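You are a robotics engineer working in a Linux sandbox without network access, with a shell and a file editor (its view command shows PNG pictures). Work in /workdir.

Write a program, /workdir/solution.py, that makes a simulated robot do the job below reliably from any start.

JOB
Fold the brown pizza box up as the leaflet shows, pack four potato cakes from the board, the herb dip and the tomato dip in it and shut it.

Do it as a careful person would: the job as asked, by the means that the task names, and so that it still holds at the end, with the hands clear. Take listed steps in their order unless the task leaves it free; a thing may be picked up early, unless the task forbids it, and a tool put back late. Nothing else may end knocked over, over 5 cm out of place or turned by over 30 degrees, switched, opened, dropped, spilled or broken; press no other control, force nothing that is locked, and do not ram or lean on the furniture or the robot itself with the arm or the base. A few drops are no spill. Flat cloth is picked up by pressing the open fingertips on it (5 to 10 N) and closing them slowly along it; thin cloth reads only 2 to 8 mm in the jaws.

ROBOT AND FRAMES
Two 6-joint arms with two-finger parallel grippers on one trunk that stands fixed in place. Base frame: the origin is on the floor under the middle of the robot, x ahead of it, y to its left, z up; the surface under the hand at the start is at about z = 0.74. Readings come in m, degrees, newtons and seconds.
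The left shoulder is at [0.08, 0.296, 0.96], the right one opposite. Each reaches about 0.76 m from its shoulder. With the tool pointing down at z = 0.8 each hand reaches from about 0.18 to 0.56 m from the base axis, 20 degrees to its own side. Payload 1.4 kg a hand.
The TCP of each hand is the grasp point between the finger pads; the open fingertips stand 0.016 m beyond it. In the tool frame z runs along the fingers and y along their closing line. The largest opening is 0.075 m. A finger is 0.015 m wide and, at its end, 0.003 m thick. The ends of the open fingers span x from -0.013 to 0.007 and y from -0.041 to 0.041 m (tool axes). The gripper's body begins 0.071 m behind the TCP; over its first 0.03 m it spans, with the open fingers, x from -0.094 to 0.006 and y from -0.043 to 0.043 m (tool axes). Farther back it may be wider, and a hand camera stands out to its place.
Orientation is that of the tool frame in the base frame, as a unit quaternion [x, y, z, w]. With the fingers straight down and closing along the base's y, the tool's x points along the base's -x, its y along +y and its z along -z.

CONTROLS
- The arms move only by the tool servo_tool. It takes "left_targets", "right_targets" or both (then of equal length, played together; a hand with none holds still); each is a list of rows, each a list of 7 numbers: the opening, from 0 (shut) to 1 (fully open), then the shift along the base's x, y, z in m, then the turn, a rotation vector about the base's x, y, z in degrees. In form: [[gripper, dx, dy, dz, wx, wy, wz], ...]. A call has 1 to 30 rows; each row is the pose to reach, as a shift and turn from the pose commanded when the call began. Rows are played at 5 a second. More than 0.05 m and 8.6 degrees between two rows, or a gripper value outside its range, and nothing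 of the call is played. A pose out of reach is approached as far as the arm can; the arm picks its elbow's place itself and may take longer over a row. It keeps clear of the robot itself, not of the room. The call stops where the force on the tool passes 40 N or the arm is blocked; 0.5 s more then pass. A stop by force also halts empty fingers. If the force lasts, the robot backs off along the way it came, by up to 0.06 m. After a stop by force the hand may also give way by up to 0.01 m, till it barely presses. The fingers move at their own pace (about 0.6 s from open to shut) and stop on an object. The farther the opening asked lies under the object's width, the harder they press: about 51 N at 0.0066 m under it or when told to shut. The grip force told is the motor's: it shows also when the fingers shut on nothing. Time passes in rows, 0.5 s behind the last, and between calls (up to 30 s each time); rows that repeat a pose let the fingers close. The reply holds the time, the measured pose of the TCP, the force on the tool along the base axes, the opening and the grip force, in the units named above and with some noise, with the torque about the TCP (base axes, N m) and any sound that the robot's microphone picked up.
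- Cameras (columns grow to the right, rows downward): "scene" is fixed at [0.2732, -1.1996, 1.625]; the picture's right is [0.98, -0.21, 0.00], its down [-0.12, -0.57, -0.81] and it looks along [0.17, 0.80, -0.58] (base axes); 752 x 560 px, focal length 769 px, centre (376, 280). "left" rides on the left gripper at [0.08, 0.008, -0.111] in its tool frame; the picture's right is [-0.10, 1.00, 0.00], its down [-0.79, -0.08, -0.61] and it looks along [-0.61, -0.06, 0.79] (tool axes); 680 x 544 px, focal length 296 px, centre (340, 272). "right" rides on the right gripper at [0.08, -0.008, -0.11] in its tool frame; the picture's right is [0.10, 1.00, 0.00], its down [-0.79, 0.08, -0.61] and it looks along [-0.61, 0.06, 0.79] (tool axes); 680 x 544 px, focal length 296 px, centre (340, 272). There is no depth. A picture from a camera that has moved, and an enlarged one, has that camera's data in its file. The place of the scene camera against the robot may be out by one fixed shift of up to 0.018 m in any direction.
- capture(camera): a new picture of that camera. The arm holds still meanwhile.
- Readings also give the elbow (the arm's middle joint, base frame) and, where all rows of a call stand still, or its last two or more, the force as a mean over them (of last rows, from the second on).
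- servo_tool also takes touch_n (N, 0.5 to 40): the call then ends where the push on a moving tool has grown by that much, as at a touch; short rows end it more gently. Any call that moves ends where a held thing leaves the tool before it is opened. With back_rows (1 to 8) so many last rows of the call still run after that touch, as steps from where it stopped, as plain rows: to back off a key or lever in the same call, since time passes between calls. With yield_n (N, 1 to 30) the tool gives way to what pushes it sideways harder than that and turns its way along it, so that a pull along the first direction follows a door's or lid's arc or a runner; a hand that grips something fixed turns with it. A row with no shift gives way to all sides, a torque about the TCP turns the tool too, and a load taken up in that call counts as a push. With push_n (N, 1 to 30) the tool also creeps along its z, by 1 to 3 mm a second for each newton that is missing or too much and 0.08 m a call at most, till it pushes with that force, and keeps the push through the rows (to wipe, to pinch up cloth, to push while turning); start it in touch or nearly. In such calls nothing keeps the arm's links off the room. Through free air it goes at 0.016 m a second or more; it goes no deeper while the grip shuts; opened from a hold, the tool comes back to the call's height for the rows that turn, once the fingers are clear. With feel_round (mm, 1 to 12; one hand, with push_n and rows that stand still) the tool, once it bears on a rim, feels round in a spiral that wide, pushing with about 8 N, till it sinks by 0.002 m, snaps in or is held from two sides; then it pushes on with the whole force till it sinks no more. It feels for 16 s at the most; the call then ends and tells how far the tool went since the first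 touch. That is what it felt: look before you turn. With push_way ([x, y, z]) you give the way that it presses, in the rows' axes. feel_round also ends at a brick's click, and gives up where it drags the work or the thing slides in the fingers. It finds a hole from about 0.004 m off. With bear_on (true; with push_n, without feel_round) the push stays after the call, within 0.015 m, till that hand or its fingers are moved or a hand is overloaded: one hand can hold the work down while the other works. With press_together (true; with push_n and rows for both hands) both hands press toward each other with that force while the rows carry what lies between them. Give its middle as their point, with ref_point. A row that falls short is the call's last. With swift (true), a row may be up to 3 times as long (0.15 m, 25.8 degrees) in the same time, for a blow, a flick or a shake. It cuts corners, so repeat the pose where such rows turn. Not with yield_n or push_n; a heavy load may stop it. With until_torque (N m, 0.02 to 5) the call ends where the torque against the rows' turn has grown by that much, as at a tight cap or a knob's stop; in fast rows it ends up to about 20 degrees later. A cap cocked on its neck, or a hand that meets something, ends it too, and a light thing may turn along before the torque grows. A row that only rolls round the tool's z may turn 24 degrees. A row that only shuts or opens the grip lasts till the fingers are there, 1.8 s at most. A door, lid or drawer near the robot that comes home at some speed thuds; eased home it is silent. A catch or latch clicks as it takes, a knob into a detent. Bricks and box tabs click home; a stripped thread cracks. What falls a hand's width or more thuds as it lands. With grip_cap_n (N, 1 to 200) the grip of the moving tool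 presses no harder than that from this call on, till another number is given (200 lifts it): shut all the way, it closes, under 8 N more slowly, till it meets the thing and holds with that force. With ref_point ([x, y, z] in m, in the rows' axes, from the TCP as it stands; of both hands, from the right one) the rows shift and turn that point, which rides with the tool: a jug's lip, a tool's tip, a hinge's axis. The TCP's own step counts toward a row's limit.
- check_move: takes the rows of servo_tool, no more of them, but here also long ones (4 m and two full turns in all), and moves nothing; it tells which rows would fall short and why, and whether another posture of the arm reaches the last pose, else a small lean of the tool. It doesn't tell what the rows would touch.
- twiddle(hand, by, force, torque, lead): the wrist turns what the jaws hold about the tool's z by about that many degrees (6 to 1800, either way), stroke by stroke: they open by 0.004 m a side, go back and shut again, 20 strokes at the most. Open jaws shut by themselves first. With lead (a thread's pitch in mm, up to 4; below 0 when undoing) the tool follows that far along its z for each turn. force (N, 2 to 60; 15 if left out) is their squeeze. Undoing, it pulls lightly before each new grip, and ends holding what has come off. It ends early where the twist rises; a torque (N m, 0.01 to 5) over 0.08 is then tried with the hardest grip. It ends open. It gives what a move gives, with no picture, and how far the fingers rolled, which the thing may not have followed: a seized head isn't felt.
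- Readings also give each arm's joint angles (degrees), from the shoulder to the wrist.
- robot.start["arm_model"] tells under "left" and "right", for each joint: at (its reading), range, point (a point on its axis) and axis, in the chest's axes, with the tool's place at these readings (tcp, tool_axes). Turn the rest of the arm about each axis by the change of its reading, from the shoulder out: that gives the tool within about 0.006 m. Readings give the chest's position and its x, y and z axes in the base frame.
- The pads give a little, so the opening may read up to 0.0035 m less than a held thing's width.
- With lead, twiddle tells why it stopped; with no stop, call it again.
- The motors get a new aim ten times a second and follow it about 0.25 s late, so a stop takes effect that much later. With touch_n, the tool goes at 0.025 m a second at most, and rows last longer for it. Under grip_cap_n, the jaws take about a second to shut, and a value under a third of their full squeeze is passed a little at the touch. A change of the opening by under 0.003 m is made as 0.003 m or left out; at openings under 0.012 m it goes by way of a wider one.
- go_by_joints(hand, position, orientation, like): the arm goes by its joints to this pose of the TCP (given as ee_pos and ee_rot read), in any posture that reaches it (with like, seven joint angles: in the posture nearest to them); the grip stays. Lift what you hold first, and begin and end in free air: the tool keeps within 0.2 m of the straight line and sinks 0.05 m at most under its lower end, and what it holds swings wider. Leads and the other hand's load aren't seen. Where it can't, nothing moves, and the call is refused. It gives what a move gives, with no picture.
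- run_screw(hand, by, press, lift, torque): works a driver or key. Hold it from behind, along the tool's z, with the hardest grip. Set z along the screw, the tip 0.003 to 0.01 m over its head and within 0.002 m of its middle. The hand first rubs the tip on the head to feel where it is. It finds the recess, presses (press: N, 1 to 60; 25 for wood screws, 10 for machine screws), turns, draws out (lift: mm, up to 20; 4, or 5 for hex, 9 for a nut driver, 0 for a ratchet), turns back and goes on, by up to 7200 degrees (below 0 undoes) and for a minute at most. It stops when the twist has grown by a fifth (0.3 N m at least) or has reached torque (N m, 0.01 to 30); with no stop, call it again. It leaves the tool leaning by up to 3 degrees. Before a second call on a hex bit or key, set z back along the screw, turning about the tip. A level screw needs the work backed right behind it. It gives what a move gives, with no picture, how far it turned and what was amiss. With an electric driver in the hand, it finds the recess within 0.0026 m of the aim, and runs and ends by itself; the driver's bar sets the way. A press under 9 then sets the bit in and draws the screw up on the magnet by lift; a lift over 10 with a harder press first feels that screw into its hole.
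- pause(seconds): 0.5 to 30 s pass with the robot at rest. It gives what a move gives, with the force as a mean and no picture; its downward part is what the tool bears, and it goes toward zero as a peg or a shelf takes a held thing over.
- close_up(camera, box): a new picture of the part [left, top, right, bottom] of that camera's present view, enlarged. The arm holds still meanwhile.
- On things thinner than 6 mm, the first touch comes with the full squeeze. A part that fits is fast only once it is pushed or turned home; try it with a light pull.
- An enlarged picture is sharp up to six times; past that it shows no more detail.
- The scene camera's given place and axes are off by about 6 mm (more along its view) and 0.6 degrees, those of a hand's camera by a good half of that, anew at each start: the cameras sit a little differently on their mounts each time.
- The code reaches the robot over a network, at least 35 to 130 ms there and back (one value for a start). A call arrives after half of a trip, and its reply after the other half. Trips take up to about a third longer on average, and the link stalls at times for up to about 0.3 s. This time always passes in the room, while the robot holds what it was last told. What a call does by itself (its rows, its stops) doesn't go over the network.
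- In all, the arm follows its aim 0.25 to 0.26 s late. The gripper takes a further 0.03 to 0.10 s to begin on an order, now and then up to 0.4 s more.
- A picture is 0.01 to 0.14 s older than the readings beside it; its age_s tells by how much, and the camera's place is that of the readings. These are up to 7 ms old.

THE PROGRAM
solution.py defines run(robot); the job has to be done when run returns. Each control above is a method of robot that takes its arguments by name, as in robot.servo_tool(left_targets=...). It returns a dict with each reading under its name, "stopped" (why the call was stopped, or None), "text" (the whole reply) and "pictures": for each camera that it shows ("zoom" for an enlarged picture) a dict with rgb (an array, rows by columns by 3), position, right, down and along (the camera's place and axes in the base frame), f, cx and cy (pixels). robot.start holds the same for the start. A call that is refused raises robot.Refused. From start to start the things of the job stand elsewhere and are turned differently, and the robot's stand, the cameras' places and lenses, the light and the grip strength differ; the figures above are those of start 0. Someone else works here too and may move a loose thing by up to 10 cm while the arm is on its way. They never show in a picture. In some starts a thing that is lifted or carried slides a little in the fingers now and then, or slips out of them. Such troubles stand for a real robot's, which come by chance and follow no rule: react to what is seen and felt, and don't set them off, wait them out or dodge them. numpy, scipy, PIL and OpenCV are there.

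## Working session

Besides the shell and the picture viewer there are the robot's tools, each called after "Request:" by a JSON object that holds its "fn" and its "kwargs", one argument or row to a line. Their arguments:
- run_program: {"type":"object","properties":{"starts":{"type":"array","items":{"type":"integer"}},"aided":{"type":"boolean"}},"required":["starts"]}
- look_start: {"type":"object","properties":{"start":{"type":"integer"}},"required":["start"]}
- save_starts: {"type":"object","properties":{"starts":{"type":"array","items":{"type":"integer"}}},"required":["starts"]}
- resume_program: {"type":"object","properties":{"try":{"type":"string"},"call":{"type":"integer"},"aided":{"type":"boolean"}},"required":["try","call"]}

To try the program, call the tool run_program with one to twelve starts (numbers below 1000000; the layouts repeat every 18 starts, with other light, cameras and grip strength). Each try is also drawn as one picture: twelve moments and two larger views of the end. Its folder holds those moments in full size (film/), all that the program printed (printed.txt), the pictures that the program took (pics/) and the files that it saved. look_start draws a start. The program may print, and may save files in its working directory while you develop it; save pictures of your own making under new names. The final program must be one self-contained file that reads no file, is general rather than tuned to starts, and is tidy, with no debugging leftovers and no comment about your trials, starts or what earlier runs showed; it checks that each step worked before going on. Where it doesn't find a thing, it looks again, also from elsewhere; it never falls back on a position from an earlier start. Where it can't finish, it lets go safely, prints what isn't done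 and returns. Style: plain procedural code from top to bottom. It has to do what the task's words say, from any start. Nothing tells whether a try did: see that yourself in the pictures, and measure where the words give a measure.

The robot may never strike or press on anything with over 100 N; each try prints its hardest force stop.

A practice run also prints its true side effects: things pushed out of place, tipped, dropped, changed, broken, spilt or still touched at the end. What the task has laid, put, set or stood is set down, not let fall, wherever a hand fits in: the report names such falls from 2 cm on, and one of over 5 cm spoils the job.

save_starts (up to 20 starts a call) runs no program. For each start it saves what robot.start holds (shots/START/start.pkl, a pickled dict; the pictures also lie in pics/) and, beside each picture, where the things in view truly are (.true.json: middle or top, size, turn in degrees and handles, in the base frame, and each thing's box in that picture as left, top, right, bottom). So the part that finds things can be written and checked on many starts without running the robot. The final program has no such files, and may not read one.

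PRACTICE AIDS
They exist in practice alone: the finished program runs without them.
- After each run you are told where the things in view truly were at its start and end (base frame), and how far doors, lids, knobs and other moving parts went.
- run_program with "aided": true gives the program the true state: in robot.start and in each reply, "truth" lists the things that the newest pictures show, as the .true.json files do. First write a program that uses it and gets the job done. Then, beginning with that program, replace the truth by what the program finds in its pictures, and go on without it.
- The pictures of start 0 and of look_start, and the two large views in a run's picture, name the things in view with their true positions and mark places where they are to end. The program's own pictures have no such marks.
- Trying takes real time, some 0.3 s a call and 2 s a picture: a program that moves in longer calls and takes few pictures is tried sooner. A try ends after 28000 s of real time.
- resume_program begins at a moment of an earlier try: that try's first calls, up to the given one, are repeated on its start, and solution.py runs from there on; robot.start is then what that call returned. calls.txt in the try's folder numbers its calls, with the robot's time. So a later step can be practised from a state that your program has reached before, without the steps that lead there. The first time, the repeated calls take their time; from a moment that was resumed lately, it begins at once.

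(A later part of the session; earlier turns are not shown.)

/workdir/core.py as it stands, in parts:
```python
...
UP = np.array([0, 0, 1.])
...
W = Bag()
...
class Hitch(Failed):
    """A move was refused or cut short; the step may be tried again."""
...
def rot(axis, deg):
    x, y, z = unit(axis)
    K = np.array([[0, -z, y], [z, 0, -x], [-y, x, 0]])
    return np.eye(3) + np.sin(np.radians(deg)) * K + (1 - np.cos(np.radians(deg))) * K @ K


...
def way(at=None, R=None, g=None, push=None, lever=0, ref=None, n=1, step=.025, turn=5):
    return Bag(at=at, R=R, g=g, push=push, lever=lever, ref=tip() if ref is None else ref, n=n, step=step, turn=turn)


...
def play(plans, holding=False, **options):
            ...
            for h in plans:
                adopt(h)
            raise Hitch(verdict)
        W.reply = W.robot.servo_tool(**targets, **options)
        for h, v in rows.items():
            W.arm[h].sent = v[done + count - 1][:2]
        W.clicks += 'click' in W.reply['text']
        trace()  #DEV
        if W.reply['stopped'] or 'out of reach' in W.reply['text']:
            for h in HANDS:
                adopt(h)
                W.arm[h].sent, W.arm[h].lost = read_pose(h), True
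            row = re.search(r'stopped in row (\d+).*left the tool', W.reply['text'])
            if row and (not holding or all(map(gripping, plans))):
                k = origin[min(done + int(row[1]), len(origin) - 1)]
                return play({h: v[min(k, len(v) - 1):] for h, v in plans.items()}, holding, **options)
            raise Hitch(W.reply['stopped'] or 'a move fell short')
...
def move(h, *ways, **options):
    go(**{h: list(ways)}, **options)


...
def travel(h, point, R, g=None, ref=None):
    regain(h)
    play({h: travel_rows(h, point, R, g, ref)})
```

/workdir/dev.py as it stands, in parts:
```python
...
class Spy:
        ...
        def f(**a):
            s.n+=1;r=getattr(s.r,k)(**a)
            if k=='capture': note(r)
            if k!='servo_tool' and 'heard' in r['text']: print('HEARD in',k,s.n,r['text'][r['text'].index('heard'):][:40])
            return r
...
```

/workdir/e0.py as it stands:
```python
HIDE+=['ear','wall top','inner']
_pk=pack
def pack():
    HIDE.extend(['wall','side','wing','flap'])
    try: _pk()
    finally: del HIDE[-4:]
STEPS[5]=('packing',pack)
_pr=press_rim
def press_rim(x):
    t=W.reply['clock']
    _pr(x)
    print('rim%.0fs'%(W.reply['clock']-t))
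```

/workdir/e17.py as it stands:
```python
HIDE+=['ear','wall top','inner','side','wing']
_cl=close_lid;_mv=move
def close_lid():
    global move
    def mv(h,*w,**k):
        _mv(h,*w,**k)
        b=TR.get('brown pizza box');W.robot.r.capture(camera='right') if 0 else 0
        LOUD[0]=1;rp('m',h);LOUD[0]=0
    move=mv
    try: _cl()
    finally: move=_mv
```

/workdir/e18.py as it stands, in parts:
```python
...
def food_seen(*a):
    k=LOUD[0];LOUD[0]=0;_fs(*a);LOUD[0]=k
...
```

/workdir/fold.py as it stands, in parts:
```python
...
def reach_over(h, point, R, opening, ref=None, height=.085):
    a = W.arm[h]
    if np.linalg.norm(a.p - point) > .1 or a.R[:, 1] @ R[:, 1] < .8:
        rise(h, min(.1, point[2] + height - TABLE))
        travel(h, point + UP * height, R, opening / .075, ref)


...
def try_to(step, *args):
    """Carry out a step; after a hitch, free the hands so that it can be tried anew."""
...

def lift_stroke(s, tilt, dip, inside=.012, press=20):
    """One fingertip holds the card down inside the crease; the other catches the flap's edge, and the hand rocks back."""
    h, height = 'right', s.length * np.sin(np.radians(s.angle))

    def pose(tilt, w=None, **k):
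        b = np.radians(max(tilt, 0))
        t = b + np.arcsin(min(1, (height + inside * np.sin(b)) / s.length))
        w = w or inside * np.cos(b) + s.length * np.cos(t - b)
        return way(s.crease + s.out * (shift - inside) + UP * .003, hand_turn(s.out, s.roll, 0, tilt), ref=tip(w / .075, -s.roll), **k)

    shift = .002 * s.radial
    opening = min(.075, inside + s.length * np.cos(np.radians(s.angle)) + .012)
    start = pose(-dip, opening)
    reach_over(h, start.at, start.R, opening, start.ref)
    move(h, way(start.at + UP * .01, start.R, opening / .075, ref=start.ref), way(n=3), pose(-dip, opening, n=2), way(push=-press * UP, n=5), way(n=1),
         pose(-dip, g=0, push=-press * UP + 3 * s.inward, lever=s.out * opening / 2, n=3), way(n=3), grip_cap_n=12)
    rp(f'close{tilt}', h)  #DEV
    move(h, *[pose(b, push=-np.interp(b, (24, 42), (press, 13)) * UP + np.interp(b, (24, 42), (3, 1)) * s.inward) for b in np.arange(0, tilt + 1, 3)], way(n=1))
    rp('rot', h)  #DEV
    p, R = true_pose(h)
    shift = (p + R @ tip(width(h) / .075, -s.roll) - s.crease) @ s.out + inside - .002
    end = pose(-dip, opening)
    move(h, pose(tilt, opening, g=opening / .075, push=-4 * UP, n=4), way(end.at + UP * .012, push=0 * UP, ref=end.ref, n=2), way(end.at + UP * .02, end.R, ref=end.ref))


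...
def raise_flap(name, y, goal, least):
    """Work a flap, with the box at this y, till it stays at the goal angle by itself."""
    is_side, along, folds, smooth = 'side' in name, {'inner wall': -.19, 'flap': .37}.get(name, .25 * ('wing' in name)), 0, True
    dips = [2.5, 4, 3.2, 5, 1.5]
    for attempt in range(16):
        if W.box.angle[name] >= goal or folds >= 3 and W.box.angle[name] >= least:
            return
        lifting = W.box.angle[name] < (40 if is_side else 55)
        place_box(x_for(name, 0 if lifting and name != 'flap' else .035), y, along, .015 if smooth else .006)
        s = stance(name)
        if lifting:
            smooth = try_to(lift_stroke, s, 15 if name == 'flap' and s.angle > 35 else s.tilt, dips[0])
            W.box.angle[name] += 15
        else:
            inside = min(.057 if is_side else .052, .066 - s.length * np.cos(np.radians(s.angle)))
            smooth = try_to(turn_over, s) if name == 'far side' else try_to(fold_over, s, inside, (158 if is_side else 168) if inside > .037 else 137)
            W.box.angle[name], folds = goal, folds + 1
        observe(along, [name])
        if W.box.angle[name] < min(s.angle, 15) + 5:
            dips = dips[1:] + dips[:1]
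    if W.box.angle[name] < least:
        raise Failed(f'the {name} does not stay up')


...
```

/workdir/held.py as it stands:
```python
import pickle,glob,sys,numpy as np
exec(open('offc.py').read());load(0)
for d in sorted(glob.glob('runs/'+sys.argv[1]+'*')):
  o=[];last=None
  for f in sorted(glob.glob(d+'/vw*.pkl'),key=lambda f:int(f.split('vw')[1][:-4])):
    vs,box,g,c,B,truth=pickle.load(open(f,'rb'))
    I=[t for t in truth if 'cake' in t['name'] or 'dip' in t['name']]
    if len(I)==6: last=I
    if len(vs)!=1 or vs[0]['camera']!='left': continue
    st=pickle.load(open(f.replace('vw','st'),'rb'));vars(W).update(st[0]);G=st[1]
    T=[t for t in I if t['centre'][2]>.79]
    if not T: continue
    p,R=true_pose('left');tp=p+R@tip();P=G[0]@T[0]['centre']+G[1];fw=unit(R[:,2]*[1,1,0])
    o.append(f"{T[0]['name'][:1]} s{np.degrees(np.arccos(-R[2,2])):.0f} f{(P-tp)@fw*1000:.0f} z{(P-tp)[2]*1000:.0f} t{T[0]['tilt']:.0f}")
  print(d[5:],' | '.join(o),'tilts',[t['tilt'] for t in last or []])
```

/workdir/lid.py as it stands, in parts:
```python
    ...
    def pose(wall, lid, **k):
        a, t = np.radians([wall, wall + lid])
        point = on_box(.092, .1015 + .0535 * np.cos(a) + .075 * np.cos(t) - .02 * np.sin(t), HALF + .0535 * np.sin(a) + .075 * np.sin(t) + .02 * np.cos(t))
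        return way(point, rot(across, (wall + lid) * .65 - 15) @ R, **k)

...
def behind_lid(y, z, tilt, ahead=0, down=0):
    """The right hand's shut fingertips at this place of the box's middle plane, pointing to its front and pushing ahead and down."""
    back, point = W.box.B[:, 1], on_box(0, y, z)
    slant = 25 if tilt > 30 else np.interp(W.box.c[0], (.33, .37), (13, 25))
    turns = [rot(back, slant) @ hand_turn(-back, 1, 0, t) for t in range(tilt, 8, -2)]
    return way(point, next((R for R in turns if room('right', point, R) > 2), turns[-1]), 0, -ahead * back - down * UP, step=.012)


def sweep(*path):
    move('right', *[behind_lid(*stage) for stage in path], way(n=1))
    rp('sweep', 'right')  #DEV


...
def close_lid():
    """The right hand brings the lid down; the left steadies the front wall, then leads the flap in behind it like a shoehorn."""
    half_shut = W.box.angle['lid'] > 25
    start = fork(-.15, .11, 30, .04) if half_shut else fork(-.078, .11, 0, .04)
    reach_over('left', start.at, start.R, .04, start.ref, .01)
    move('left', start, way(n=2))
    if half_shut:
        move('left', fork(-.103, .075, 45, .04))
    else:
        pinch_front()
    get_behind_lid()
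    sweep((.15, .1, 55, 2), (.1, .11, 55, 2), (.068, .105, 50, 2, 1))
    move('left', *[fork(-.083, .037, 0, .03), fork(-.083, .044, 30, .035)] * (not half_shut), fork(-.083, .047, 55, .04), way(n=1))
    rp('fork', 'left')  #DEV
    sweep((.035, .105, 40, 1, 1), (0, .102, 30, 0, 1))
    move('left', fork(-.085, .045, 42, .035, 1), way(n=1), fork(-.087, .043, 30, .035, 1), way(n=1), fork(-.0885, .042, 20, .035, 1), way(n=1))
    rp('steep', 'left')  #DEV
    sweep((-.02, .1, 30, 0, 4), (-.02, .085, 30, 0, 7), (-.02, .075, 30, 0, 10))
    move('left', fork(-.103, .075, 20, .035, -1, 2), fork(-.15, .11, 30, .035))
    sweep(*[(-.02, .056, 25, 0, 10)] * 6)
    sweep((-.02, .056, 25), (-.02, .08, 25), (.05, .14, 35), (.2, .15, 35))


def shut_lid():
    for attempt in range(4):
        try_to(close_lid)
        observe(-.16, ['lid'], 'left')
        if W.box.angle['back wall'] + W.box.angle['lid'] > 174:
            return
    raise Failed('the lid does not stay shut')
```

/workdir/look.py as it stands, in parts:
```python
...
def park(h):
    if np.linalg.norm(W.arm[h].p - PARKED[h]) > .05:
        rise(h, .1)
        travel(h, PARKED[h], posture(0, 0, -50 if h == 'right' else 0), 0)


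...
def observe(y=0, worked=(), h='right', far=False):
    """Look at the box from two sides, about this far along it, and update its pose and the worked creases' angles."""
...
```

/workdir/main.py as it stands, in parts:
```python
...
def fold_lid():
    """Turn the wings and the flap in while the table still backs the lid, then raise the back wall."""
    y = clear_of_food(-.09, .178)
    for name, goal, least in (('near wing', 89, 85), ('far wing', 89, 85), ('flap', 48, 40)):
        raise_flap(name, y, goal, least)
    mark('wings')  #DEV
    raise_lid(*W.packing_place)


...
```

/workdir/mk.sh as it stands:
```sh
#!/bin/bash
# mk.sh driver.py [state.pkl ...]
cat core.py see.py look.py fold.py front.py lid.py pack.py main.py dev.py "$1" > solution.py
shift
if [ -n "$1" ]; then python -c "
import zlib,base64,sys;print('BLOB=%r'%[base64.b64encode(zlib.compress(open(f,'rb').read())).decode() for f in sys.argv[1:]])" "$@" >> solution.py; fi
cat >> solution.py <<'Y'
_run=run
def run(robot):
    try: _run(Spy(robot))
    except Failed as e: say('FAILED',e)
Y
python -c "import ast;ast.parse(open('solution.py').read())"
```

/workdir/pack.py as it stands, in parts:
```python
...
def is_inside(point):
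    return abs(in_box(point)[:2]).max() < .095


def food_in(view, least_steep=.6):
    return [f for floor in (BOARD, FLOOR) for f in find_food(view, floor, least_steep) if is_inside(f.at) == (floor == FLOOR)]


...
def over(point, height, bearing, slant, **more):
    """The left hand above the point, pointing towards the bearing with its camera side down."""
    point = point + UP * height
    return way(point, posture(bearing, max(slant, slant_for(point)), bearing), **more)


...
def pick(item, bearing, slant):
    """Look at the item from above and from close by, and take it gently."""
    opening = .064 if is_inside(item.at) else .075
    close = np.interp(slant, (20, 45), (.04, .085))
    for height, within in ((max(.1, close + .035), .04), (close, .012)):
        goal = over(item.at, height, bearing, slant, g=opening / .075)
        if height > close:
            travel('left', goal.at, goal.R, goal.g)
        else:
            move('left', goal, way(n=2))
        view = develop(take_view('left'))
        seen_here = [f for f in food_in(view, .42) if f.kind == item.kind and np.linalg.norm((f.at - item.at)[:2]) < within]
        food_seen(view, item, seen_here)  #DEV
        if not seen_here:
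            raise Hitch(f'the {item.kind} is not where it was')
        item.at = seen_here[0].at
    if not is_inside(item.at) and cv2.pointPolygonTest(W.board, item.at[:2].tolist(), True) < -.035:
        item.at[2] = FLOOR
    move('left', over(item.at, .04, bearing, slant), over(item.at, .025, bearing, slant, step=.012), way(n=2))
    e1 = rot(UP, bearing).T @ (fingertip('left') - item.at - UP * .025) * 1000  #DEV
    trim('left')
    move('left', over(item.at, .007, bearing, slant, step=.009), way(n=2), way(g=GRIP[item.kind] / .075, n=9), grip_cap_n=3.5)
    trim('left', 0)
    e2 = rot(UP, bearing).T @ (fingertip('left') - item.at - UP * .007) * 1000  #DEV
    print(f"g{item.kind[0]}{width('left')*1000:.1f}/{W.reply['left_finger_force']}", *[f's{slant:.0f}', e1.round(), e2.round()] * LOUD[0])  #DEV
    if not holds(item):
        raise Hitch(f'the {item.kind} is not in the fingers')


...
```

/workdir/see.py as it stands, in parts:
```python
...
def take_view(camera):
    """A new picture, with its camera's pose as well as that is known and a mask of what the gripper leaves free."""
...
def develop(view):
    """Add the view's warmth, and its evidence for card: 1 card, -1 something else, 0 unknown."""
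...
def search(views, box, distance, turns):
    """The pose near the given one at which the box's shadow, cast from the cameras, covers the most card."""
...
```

Request:
{"fn": "resume_program", "kwargs": {
  "try": "126_start29",
  "call": 1066,
  "aided": true
}}

```text
start 29: the program ran to its end; ended at 1908 s after 230 calls; force stops 1, the hardest at 40 N; side effects: none; picture: runs/127_start29/film.png
truly, at the start (base frame, m): brown pizza box middle [0.523, -0.253, 0.741], turned 150.0 degrees; potato cake middle [0.617, 0.015, 0.758], turned -104.0 degrees; brown pizza box inside top [0.522, -0.254, 0.743], turned 150.0 degrees; potato cake middle [0.551, 0.121, 0.758], turned 106.0 degrees; potato cake middle [0.636, 0.099, 0.758], turned -34.0 degrees; potato cake middle [0.533, 0.037, 0.758], turned 36.0 degrees; herb dip middle [0.444, 0.058, 0.761], turned 76.0 degrees; tomato dip middle [0.465, 0.142, 0.761], turned 76.0 degrees; brown pizza box right side middle [0.417, -0.191, 0.741], turned to 0.0 degrees (shut 90.0, open 0.0); brown pizza box right front ear middle [0.482, -0.081, 0.741], turned to -0.0 degrees (shut 90.0, open 0.0); brown pizza box right back ear middle [0.354, -0.301, 0.741], turned to 0.0 degrees (shut 90.0, open 0.0); brown pizza box front wall middle [0.587, -0.143, 0.741], turned to -0.0 degrees (shut 90.0, open 0.0); brown pizza box back wall middle [0.459, -0.363, 0.741], turned to -0.0 degrees (shut 90.0, open 0.0); brown pizza box wall top middle [0.602, -0.118, 0.741], turned to -0.0 degrees (shut 90.0, open 0.0); brown pizza box right lid wing middle [0.299, -0.414, 0.741], turned to 0.0 degrees (shut 90.0, open 0.0); brown pizza box inner wall middle [0.616, -0.093, 0.741], turned to 0.0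 degrees (shut 90.0, open 0.0)
truly, at the end (base frame, m): brown pizza box wall top middle [0.366, -0.005, 0.793], turned to 84.9 degrees (shut 90.0, open 0.0); brown pizza box front wall middle [0.365, -0.001, 0.767], turned to 89.5 degrees (shut 90.0, open 0.0); brown pizza box inner wall middle [0.366, -0.009, 0.768], turned to 94.3 degrees (shut 90.0, open 0.0); brown pizza box back wall middle [0.387, -0.205, 0.767], turned to 87.9 degrees (shut 90.0, open 0.0); board middle [0.54, 0.079, 0.744], turned 76.0 degrees
truly, parts that move: brown pizza box right side turns from 90 (shut) to 0 (open) degrees: 0 at the start, 0 to 127.6 on the way, 89.8 at the end; brown pizza box right front ear turns from 90 (shut) to 0 (open) degrees: -0 at the start, -1.3 to 163.7 on the way, 89.6 at the end; brown pizza box right back ear turns from 90 (shut) to 0 (open) degrees: 0 at the start, -0.3 to 163.6 on the way, 89.5 at the end; brown pizza box front wall turns from 90 (shut) to 0 (open) degrees: -0 at the start, -0.8 to 90.9 on the way, 89.5 at the end; brown pizza box back wall turns from 90 (shut) to 0 (open) degrees: -0 at the start, -0.5 to 90.5 on the way, 87.9 at the end; brown pizza box wall top turns from 90 (shut) to 0 (open) degrees: -0 at the start, -0 to 88.9 on the way, 84.9 at the end; brown pizza box right lid wing turns from 90 (shut) to 0 (open) degrees: 0 at the start, 0 to 125.9 on the way, 90.7 at the end; brown pizza box inner wall turns from 90 (shut) to 0 (open) degrees: 0 at the start, 0 to 121.6 on the way, 94.3 at the end
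packing 1254; box 1291;
```

Request:
{"fn": "resume_program", "kwargs": {
  "try": "126_start19",
  "call": 1198,
  "aided": true
}}

```text
start 19: the program ran to its end; ended at 1871 s after 76 calls; force stops 1, the hardest at 43 N; side effects: none; picture: runs/128_start19/film.png
truly, at the start (base frame, m): brown pizza box middle [0.497, -0.201, 0.741], turned -149.0 degrees; potato cake middle [0.464, 0.222, 0.758], turned 80.0 degrees; brown pizza box inside top [0.498, -0.202, 0.743], turned -149.0 degrees; potato cake middle [0.45, 0.137, 0.758], turned 150.0 degrees; potato cake middle [0.537, 0.12, 0.758], turned -70.0 degrees; potato cake middle [0.549, 0.205, 0.758], turned -140.0 degrees; herb dip middle [0.639, 0.19, 0.761], turned -100.0 degrees; tomato dip middle [0.623, 0.106, 0.761], turned -100.0 degrees; brown pizza box right front ear middle [0.327, -0.155, 0.741], turned to -0.0 degrees (shut 90.0, open 0.0); brown pizza box inner wall middle [0.401, -0.043, 0.741], turned to 0.0 degrees (shut 90.0, open 0.0); brown pizza box wall top middle [0.416, -0.067, 0.741], turned to -0.0 degrees (shut 90.0, open 0.0); brown pizza box front wall middle [0.431, -0.092, 0.741], turned to -0.0 degrees (shut 90.0, open 0.0); brown pizza box right side middle [0.393, -0.264, 0.741], turned to 0.0 degrees (shut 90.0, open 0.0); board middle [0.544, 0.164, 0.744], turned -100.0 degrees; brown pizza box left front ear middle [0.535, -0.029, 0.741], turned to -0.0 degrees (shut 90.0, open 0.0); brown pizza box left side middle [0.602, -0.138, 0.741], turned to 0.0 degrees (shut 90.0, open 0.0)
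truly, at the end (base frame, m): board middle [0.545, 0.164, 0.744], turned -100.0 degrees; brown pizza box wall top middle [0.404, 0.021, 0.793], turned to 80.8 degrees (shut 90.0, open 0.0); brown pizza box front wall middle [0.404, 0.024, 0.767], turned to 89.5 degrees (shut 90.0, open 0.0); brown pizza box inner wall middle [0.405, 0.017, 0.768], turned to 98.5 degrees (shut 90.0, open 0.0)
truly, parts that move: brown pizza box right front ear turns from 90 (shut) to 0 (open) degrees: -0 at the start, -3.7 to 163.7 on the way, 89.6 at the end; brown pizza box inner wall turns from 90 (shut) to 0 (open) degrees: 0 at the start, -1.1 to 126.8 on the way, 98.5 at the end; brown pizza box wall top turns from 90 (shut) to 0 (open) degrees: -0 at the start, -0 to 85 on the way, 80.8 at the end; brown pizza box front wall turns from 90 (shut) to 0 (open) degrees: -0 at the start, -1 to 90.6 on the way, 89.5 at the end; brown pizza box right side turns from 90 (shut) to 0 (open) degrees: 0 at the start, 0 to 122.6 on the way, 90.2 at the end; brown pizza box left front ear turns from 90 (shut) to 0 (open) degrees: -0 at the start, -27.8 to 158.5 on the way, 89.6 at the end; brown pizza box left side turns from 90 (shut) to 0 (open) degrees: 0 at the start, 0 to 147.8 on the way, 89.6 at the end; brown pizza box right back ear turns from 90 (shut) to 0 (open) degrees: 0 at the start, -3.7 to 161.8 on the way, 89.5 at the end
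box 1270;
```

```bash
cd /workdir; grep -v -E 'see[0-9]+ .*\| *(bw=3.)? *(fw=..)? *$' runs/127*/log.txt | cut -c1-150; python held.py 127; cut -c1-150 runs/128*/log.txt
```

```text
blob 0 [ 0.4 39.5 25.5]
stock 4 c-182,-232:77 c-164,-148:64 c-266,-209:62 c-247,-127:52 h-74,-167:73 t-96,-254:70
gt44.7/6.4 s30 [-0. -2.  1.] [-0.  3. -0.]
gh44.7/6.1 s20 [0. 1. 1.] [-1. -1. -2.]
  food 1136 cake box -181,-232 err 52,11 NONE
HITCH transfer the cake is not where it was
stock 3 c-127,-223:81 c-164,-149:65 c-267,-210:64 c-247,-127:53 h39,56:82 t-33,55:70
gc42.3/3.2 s20 [-1.  0.  1.] [ 0.  0. -3.]
gc41.2/4.3 s22 [-1.  1.  1.] [ 5. -1.  6.]
gc41.8/3.2 s39 [1. 2. 4.] [ 1. -3.  2.]
gc40.9/3.7 s42 [2. 2. 4.] [ 3. -2.  2.]
stock 1 c41,-56:86 c41,0:84 c-31,-53:76 c-33,0:69 h39,56:81 t-32,56:69
MARK packing 1254 1843
1846   m l 4,-77,111 4,-117,111 z -11,0,-99 w40 g0 F 7,-5,-1 b -2,0 fw=89 lf=64
1850   m l 3,-95,35 3,-104,35 z -11,0,-99 w9 g38 F 3,-1,4 b -2,2 fw=90
1852   m l 5,-92,35 5,-101,35 z -11,-1,-99 w9 g38 F 5,-7,0 b -6,18 fw=90 lf=64
1862   m r 9,236,92 9,236,92 z -25,-82,-51 w0 g46 F -2,3,-2 b -5,-1 fw=90 lf=64
1864   m r 4,163,106 4,163,106 z -27,-84,-47 w0 g46 F -1,2,-1 b -5,-2 fw=90 l=3
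1867   m r -3,87,106 -3,87,106 z -32,-74,-59 w0 g46 F -4,10,1 b -5,-7 bw=90 fw=90 l=20
1870   m l 7,-78,39 7,-103,7 z -11,79,-60 w40 g1 F 0,-4,4 b -13,-16 TILT4 bw=90 fw=90 l=20
1873   m r 15,21,99 15,21,99 z -40,-46,-79 w0 g46 F 0,2,-2 b -14,-16 TILT2 fw=89 l=65 lf=65
1875 EXTRA ['stopped in row 5 (left hand): the held thing left the tool; the commanded pose is now the measured one']
1877   m l 9,-84,42 6,-116,29 z -14,37,-92 w34 g0 F 4,-6,1 b -17,-4 fw=90 l=64 lf=97
1879   m r 18,4,66 18,4,66 z -40,-40,-82 w0 g46 F 2,4,17 b -16,-8 fw=90 l=89 lf=103
1881   m l -5,-123,109 -8,-153,91 z -13,52,-85 w35 g0 F -4,2,0 b -10,-26 bw=88 fw=90 l=94
1884   m r 20,9,55 20,9,55 z -39,-40,-83 w0 g46 F 5,6,20 b -10,-26 bw=90 fw=90 l=91 lf=89
1890   m r 29,224,150 29,224,150 z -40,-54,-74 w0 g46 F 4,-4,-1 b -10,-26 bw=88 fw=90 l=94 lf=86
1898 see1291 @396,-103,187 d-2,-1,0.6 443/523 bw=88 l=92 | bw=88 fw=90 lf=86
MARK shutting the box 1291 1898
The box is folded, packed and shut.
127_start29 t s33 f-2 z6 t3 | h s23 f-0 z7 t2 | p s23 f-3 z5 t3 | p s14 f-7 z-2 t10 | p s23 f-5 z3 t18 | p s26 f-7 z3 t18 tilts [0, 0, 0, 0, 0, 0]
blob 1 [39.5  0.5 27.3]
1771   m l -1,-80,112 -1,-120,112 z -4,0,-100 w40 g0 F 7,-5,-1 b 0,2 fw=90 lf=50
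1776   m l 0,-96,33 0,-105,33 z -4,0,-100 w9 g34 F -2,1,5 b 0,3 fw=90
1778   m l 2,-95,34 2,-104,34 z -3,-1,-100 w9 g35 F 6,-7,0 b -4,21 fw=90
1786   m r 9,236,92 9,236,92 z -26,-82,-51 w0 g5 F -3,5,-2 b -2,2 fw=90 lf=49
1789   m r 5,161,104 5,161,104 z -27,-84,-47 w0 g5 F -2,2,0 b -2,1 fw=90 l=4
1792   m r 8,75,109 8,75,109 z -29,-76,-58 w0 g5 F -2,8,2 b -3,-3 bw=90 fw=90 l=25
1795   m l 9,-79,41 9,-104,8 z -3,80,-60 w41 g5 F 0,-4,5 b -13,-12 bw=90 fw=89 l=22
1797   m r 16,16,100 16,16,100 z -40,-45,-79 w0 g5 F 2,2,-3 b -14,-11 fw=89 l=63 lf=49
1799 EXTRA ['stopped in row 5 (left hand): the held thing left the tool; the commanded pose is now the measured one']
1801   m l 9,-89,40 9,-121,27 z -9,36,-93 w35 g0 F 3,-7,-1 b -18,-5 fw=90 l=62 lf=68
1803 EXTRA ['stopped in row 7 (right hand): the force on the tool passed its limit at 43 N (the readings are from after the stop); the commanded pose 
HITCH close_lid stopped in row 7 (right hand): the force on the tool passed its limit at 43 N (the readings are from after the stop); the commanded po
1815 see1235 @412,-89,182 d0,1,-0.2 294/370 l=34 bw=51 | bw=50 l=34 lf=50
1821   m l 1,-151,109 1,-186,89 z -11,50,-86 w40 g0 F 0,0,2 b 0,1 bw=50 fw=90 l=34 lf=50
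1823   m l 2,-105,73 2,-134,45 z -10,69,-71 w40 g0 F -1,-1,3 b 0,0 fw=90 l=34
1832   m r 3,182,91 3,182,91 z -24,-83,-51 w0 g0 F -4,4,0 b 0,0 bw=45 fw=90 l=31
1834   m r 4,163,93 4,163,93 z -23,-84,-50 w0 g0 F -3,4,-1 b 0,0 bw=45 fw=90 l=31
1836   m r 7,63,105 7,63,105 z -25,-78,-57 w0 g0 F -3,3,-1 b 0,0 bw=86 fw=90 l=45
1838   m l 1,-84,47 1,-107,14 z -11,81,-57 w40 g0 F -1,0,2 b 0,0 bw=86 fw=90 l=45
1840   m r 4,3,99 4,3,99 z -36,-49,-79 w0 g0 F 1,1,-2 b 0,-1 fw=90 l=66 lf=50
1843   m l -1,-90,41 -1,-122,29 z -12,34,-93 w35 g0 F 4,-6,0 b -3,-2 fw=90 l=60 lf=88
1845   m r 8,-2,62 8,-2,62 z -36,-44,-82 w0 g0 F -2,4,13 b -3,-2 fw=90 l=90 lf=102
1847   m l -11,-140,108 -12,-170,91 z -10,49,-87 w35 g0 F -4,3,0 b 4,-11 bw=88 fw=90 l=94 lf=85
1850   m r 8,-1,52 8,-1,52 z -36,-41,-84 w0 g0 F 5,8,20 b 4,-11 bw=90 fw=90 l=92 lf=88
1856   m r 5,213,149 5,213,149 z -36,-56,-74 w0 g0 F 4,-3,-1 b 3,-13 bw=88 fw=90 l=94 lf=85
1862 see1270 @410,-77,185 d2,-1,0.0 414/485 bw=83 l=94 | bw=88 fw=90 lf=85
MARK shutting the box 1270 1862
The box is folded, packed and shut.
```

```bash
cd /workdir && for s in 18 26; do grep -B3 -A3 "left hand out of reach" runs/126_start$s/log.txt | cut -c1-260; done; sed -n '692,722p' runs/126_start18/calls.txt | grep -v check | tr '\n' ';'; echo;  sed -n '618,640p' runs/126_start26/calls.txt | grep -v check | tr '\n' ';'; grep -c "out of reach" runs/122*/log.txt
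```

```text
955 see641 @387,-279,182 d2,0,-0.4 174/183 fw=41 iw=37 | fw=43 ls=88 rs=80
975 see655 @387,-199,182 d3,1,0.0 182/192 | fw=43 ls=87 rs=80
1013 see692 @386,-199,182 d1,1,0.0 85/160 | fw=90 ls=88 rs=88
1025 EXTRA ["left hand out of reach, approached as far as the arm can: row 1 (row 1: the arm can't take that pose from this posture; short by 0.0 m and 3.0 degrees)"]
HITCH roll_front a move fell short
1026 EXTRA ['stopped in row 2 (right hand): the force on the tool passed its limit at 40 N (the readings are from after the stop); the commanded pose is now the measured one']
1047 see728 @386,-197,181 d2,0,-0.5 264/268 fw=52 iw=65 wt=45 | fw=52 ls=88 rs=80
830 see565 @395,-279,181 d3,-1,0.3 182/196 fw=36 iw=36 | fw=38 ls=86 rs=82
855 see581 @396,-199,181 d2,1,0.1 180/198 | fw=37 ls=86 rs=82
893 see618 @395,-199,181 d1,1,0.2 89/164 | fw=90 ls=88 rs=88
897 EXTRA ["left hand out of reach, approached as far as the arm can: row 1 (row 1: the arm can't take that pose from this posture; short by 0.0 m and 4.0 degrees)"]
HITCH roll_front a move fell short
916 see642 @396,-194,180 d3,0,0.1 257/271 iw=57 fw=50 wt=49 | fw=52 ls=87 rs=82
949 see675 @395,-191,180 d1,2,1.1 91/170 | fw=90 ls=89 rs=89
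692 1012.8 s capture;694 1014.4 s servo_tool;696 1016.3 s servo_tool;698 1018.9 s servo_tool;700 1021.4 s servo_tool;702 1022.8 s servo_tool;704 1024.6 s servo_tool;706 1025.7 s servo_tool;708 1026.8 s servo_tool;710 1028.7 s servo_tool;712 1030.2 s servo_tool;714 1032.0 s servo_tool;716 1033.5 s servo_tool;718 1034.7 s servo_tool;719 1035.5 s go_by_joints;721 1039.7 s servo_tool;722 1040.5 s go_by_joints;
618 893.4 s capture;620 894.9 s servo_tool;622 897.0 s servo_tool;624 898.4 s servo_tool;626 899.4 s servo_tool;628 901.3 s servo_tool;630 902.7 s servo_tool;632 904.1 s servo_tool;633 905.0 s go_by_joints;635 909.1 s servo_tool;636 909.9 s go_by_joints;638 911.9 s servo_tool;639 911.9 s capture;runs/122_start21/log.txt:0
runs/122_start22/log.txt:0
runs/122_start23/log.txt:0
runs/122_start25/log.txt:0
runs/122_start28/log.txt:0
runs/122_start30/log.txt:0
runs/122_start33/log.txt:0
```

```bash
cd /workdir && python - <<'E'
s=open('core.py').read()
s=s.replace('''        if W.reply['stopped'] or 'out of reach' in W.reply['text']:''','''        fell_short = 'out of reach' in W.reply['text'] and not re.search(r': row 1 \\(.*posture; short by 0.0 m', W.reply['text'])
        if W.reply['stopped'] or fell_short:''')
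open('core.py','w').write(s)
s=open('fold.py').read()
s=s.replace('''def lift_stroke(s, tilt, dip, inside=.012, press=20):
    """One fingertip holds the card down inside the crease; the other catches the flap's edge, and the hand rocks back."""
    h, height = 'right', s.length * np.sin(np.radians(s.angle))
''','''def lift_stroke(s, dip, most, inside=.012, press=20):
    """One fingertip holds the card down inside the crease; the other catches the flap's edge, and the hand rocks back, bending it so far at most."""
    h, tilt, height = 'right', s.tilt, s.length * np.sin(np.radians(s.angle))
    narrowest = max(0, inside * np.cos(np.radians(tilt)) + s.length * np.cos(np.radians(most - tilt)))
''')
s=s.replace('''pose(-dip, g=0, push=-press * UP + 3 * s.inward''','''pose(-dip, g=narrowest / .075, push=-press * UP + 3 * s.inward''')
s=s.replace('''try_to(lift_stroke, s, 15 if name == 'flap' and s.angle > 35 else s.tilt, dips[0])''','''try_to(lift_stroke, s, dips[0], 103 if name == 'flap' else 180)''')
open('fold.py','w').write(s)
s=open('main.py').read()
s=s.replace("('flap', 48, 40)","('flap', 44, 40)")
open('main.py','w').write(s)
s=open('lid.py').read()
s=s.replace("sweep((.035, .105, 40, 1, 1), (0, .102, 30, 0, 1))","sweep((.035, .103, 40, 1, 1), (0, .094, 30, 0, 1))")
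s=s.replace("sweep((-.02, .1, 30, 0, 4),","sweep((-.02, .094, 30, 0, 4),")
s=s.replace('''    sweep(*[(-.02, .056, 25, 0, 10)] * 6)
    sweep((-.02, .056, 25), (-.02, .08, 25), (.05, .14, 35), (.2, .15, 35))


def shut_lid():
    for attempt in range(4):
        try_to(close_lid)
        observe(-.16, ['lid'], 'left')
        if W.box.angle['back wall'] + W.box.angle['lid'] > 174:
            return
''','''    press_lid()


def press_lid():
    start = behind_lid(-.02, .075, 25)
    reach_over('right', start.at, start.R, 0, height=.06)
    sweep(*[(-.02, .056, 25, 0, 10)] * 6)
    sweep((-.02, .056, 25), (-.02, .08, 25), (.05, .14, 35), (.2, .15, 35))


def shut_lid():
    closed = 0
    for attempt in range(5):
        if closed > 165:
            park('left')
        try_to(press_lid if closed > 165 else close_lid)
        observe(-.16, ['lid'], 'left')
        closed = W.box.angle['back wall'] + W.box.angle['lid']
        if closed > 175:
            return
''')
open('lid.py','w').write(s)
E
grep -n "lift_stroke" *.py | grep -v "^e\|^sol\|^t"; ./mk.sh e17.py runs/126_start29/st1066.pkl runs/126_start19/st1198.pkl runs/126_start35/st1163.pkl
```

```text
fold.py:132:def lift_stroke(s, dip, most, inside=.012, press=20):
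fold.py:234:            smooth = try_to(lift_stroke, s, dips[0], 103 if name == 'flap' else 180)
```

Request:
{"fn": "resume_program", "kwargs": {
  "try": "126_start19",
  "call": 1198,
  "aided": true
}}

```text
start 19: the program ran to its end; ended at 1832 s after 42 calls; force stops 0; side effects: none; picture: runs/129_start19/film.png
truly, at the start (base frame, m): brown pizza box middle [0.497, -0.201, 0.741], turned -149.0 degrees; potato cake middle [0.464, 0.222, 0.758], turned 80.0 degrees; brown pizza box inside top [0.498, -0.202, 0.743], turned -149.0 degrees; potato cake middle [0.45, 0.137, 0.758], turned 150.0 degrees; potato cake middle [0.537, 0.12, 0.758], turned -70.0 degrees; potato cake middle [0.549, 0.205, 0.758], turned -140.0 degrees; herb dip middle [0.639, 0.19, 0.761], turned -100.0 degrees; tomato dip middle [0.623, 0.106, 0.761], turned -100.0 degrees; brown pizza box right front ear middle [0.327, -0.155, 0.741], turned to -0.0 degrees (shut 90.0, open 0.0); brown pizza box inner wall middle [0.401, -0.043, 0.741], turned to 0.0 degrees (shut 90.0, open 0.0); brown pizza box wall top middle [0.416, -0.067, 0.741], turned to -0.0 degrees (shut 90.0, open 0.0); brown pizza box front wall middle [0.431, -0.092, 0.741], turned to -0.0 degrees (shut 90.0, open 0.0); brown pizza box right side middle [0.393, -0.264, 0.741], turned to 0.0 degrees (shut 90.0, open 0.0); board middle [0.544, 0.164, 0.744], turned -100.0 degrees; brown pizza box left front ear middle [0.535, -0.029, 0.741], turned to -0.0 degrees (shut 90.0, open 0.0); brown pizza box left side middle [0.602, -0.138, 0.741], turned to 0.0 degrees (shut 90.0, open 0.0)
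truly, at the end (base frame, m): board middle [0.545, 0.164, 0.744], turned -100.0 degrees; brown pizza box wall top middle [0.395, 0.021, 0.793], turned to 81.7 degrees (shut 90.0, open 0.0); brown pizza box front wall middle [0.395, 0.024, 0.767], turned to 89.5 degrees (shut 90.0, open 0.0); brown pizza box inner wall middle [0.395, 0.017, 0.768], turned to 97.7 degrees (shut 90.0, open 0.0); brown pizza box back wall middle [0.407, -0.18, 0.767], turned to 87.6 degrees (shut 90.0, open 0.0)
truly, parts that move: brown pizza box right front ear turns from 90 (shut) to 0 (open) degrees: -0 at the start, -0 to 90 on the way, 89.6 at the end; brown pizza box inner wall turns from 90 (shut) to 0 (open) degrees: 0 at the start, 0 to 97.7 on the way, 97.7 at the end; brown pizza box wall top turns from 90 (shut) to 0 (open) degrees: -0 at the start, -0 to 84.1 on the way, 81.7 at the end; brown pizza box front wall turns from 90 (shut) to 0 (open) degrees: -0 at the start, -0 to 90.5 on the way, 89.5 at the end; brown pizza box right side turns from 90 (shut) to 0 (open) degrees: 0 at the start, 0 to 90.3 on the way, 90.2 at the end; brown pizza box left front ear turns from 90 (shut) to 0 (open) degrees: -0 at the start, -0 to -0 on the way, -0 at the end; brown pizza box left side turns from 90 (shut) to 0 (open) degrees: 0 at the start, 0 to 89.6 on the way, 89.6 at the end; brown pizza box right back ear turns from 90 (shut) to 0 (open) degrees: 87.8 at the start, 87.7 to 90.2 on the way, 89.5 at the end
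box 1235;
```

```bash
cd /workdir; cut -c1-150 runs/129*/log.txt | tail -n +5
```

```text
1786   m r 4,237,93 4,237,93 z -25,-83,-51 w0 g5 F -3,5,0 b -1,1 fw=90 lf=49
1789   m r 2,164,107 2,164,107 z -28,-84,-46 w0 g4 F -1,6,3 b 0,1 bw=58 fw=90 l=4
1792   m r 7,75,109 7,75,109 z -29,-76,-58 w0 g5 F -1,8,2 b -3,-3 bw=90 fw=90 l=26
1795   m l 7,-80,41 7,-105,9 z -3,80,-60 w41 g5 F 0,-2,5 b -10,-12 bw=90 fw=89 l=22
1797   m r 15,17,90 15,17,90 z -39,-46,-80 w0 g5 F 5,2,0 b -11,-12 bw=90 fw=89 l=68 lf=49
1799 EXTRA ['stopped in row 4 (left hand): the held thing left the tool; the commanded pose is now the measured one']
1801   m l 7,-88,36 6,-119,25 z -7,33,-94 w33 g0 F 4,-8,-1 b -15,-11 bw=90 fw=90 l=61 lf=96
1803   m r 17,14,68 17,14,68 z -40,-39,-82 w0 g5 F 3,6,18 b -15,-12 fw=90 l=85 lf=101
1806   m l 0,-127,109 -2,-156,92 z -7,49,-87 w34 g0 F -5,2,0 b -9,-23 bw=88 fw=90 l=94
1808   m r 19,14,53 19,14,53 z -38,-38,-84 w0 g4 F 6,9,19 b -10,-23 bw=90 fw=90 l=91
1814   m r 24,226,148 24,226,148 z -38,-56,-74 w0 g5 F 5,-5,0 b -12,-28 bw=88 fw=90 l=94 lf=85
1822 see1235 @398,-75,184 d0,1,0.0 490/575 bw=89 l=89 | bw=88 fw=90 l=94 lf=85
MARK shutting the box 1235 1822
The box is folded, packed and shut.
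```

```bash
cd /workdir && python - <<'E'
s=open('pack.py').read()
a=s.index("    close = np.interp(slant");b=s.index("    if not is_inside(item.at) and cv2")
s=s[:a]+'''    forward = rot(UP, bearing)[:, 0]
    for height, within, doubt in ((.1, .04, 0), (.04, .016, np.interp(slant, (20, 32), (0, 1)))):
        goal = over(item.at, height, bearing, slant, g=opening / .075)
        if height > .05:
            travel('left', goal.at, goal.R, goal.g)
        else:
            move('left', goal, way(n=2))
        view = develop(take_view('left'))
        seen_here = [f for f in food_in(view, .3) if f.kind == item.kind and np.linalg.norm((f.at - item.at)[:2]) < within]
        food_seen(view, item, seen_here)  #DEV
        if not seen_here:
            raise Hitch(f'the {item.kind} is not where it was')
        item.at = seen_here[0].at - doubt * forward * ((seen_here[0].at - item.at) @ forward)  # a flat view misjudges distance
'''+s[b:]
s=s.replace("    forward = rot(UP, bearing)[:, 0]\n","    ahead = rot(UP, bearing)[:, 0]\n").replace("doubt * forward * ((seen_here[0].at - item.at) @ forward)","doubt * ahead * ((seen_here[0].at - item.at) @ ahead)")
open('pack.py','w').write(s)
E
sed -n '/^def pick/,/^def set_down/p' pack.py; ./mk.sh e0.py
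```

```text
def pick(item, bearing, slant):
    """Look at the item from above and from close by, and take it gently."""
    opening = .064 if is_inside(item.at) else .075
    ahead = rot(UP, bearing)[:, 0]
    for height, within, doubt in ((.1, .04, 0), (.04, .016, np.interp(slant, (20, 32), (0, 1)))):
        goal = over(item.at, height, bearing, slant, g=opening / .075)
        if height > .05:
            travel('left', goal.at, goal.R, goal.g)
        else:
            move('left', goal, way(n=2))
        view = develop(take_view('left'))
        seen_here = [f for f in food_in(view, .3) if f.kind == item.kind and np.linalg.norm((f.at - item.at)[:2]) < within]
        food_seen(view, item, seen_here)  #DEV
        if not seen_here:
            raise Hitch(f'the {item.kind} is not where it was')
        item.at = seen_here[0].at - doubt * ahead * ((seen_here[0].at - item.at) @ ahead)  # a flat view misjudges distance
    if not is_inside(item.at) and cv2.pointPolygonTest(W.board, item.at[:2].tolist(), True) < -.035:
        item.at[2] = FLOOR
    move('left', over(item.at, .04, bearing, slant), over(item.at, .025, bearing, slant, step=.012), way(n=2))
    e1 = rot(UP, bearing).T @ (fingertip('left') - item.at - UP * .025) * 1000  #DEV
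    trim('left')
    move('left', over(item.at, .007, bearing, slant, step=.009), way(n=2), way(g=GRIP[item.kind] / .075, n=9), grip_cap_n=3.5)
    trim('left', 0)
    e2 = rot(UP, bearing).T @ (fingertip('left') - item.at - UP * .007) * 1000  #DEV
    print(f"g{item.kind[0]}{width('left')*1000:.1f}/{W.reply['left_finger_force']}", *[f's{slant:.0f}', e1.round(), e2.round()] * LOUD[0])  #DEV
    if not holds(item):
        raise Hitch(f'the {item.kind} is not in the fingers')


def set_down(point, bearing, slant, beyond=0):
```

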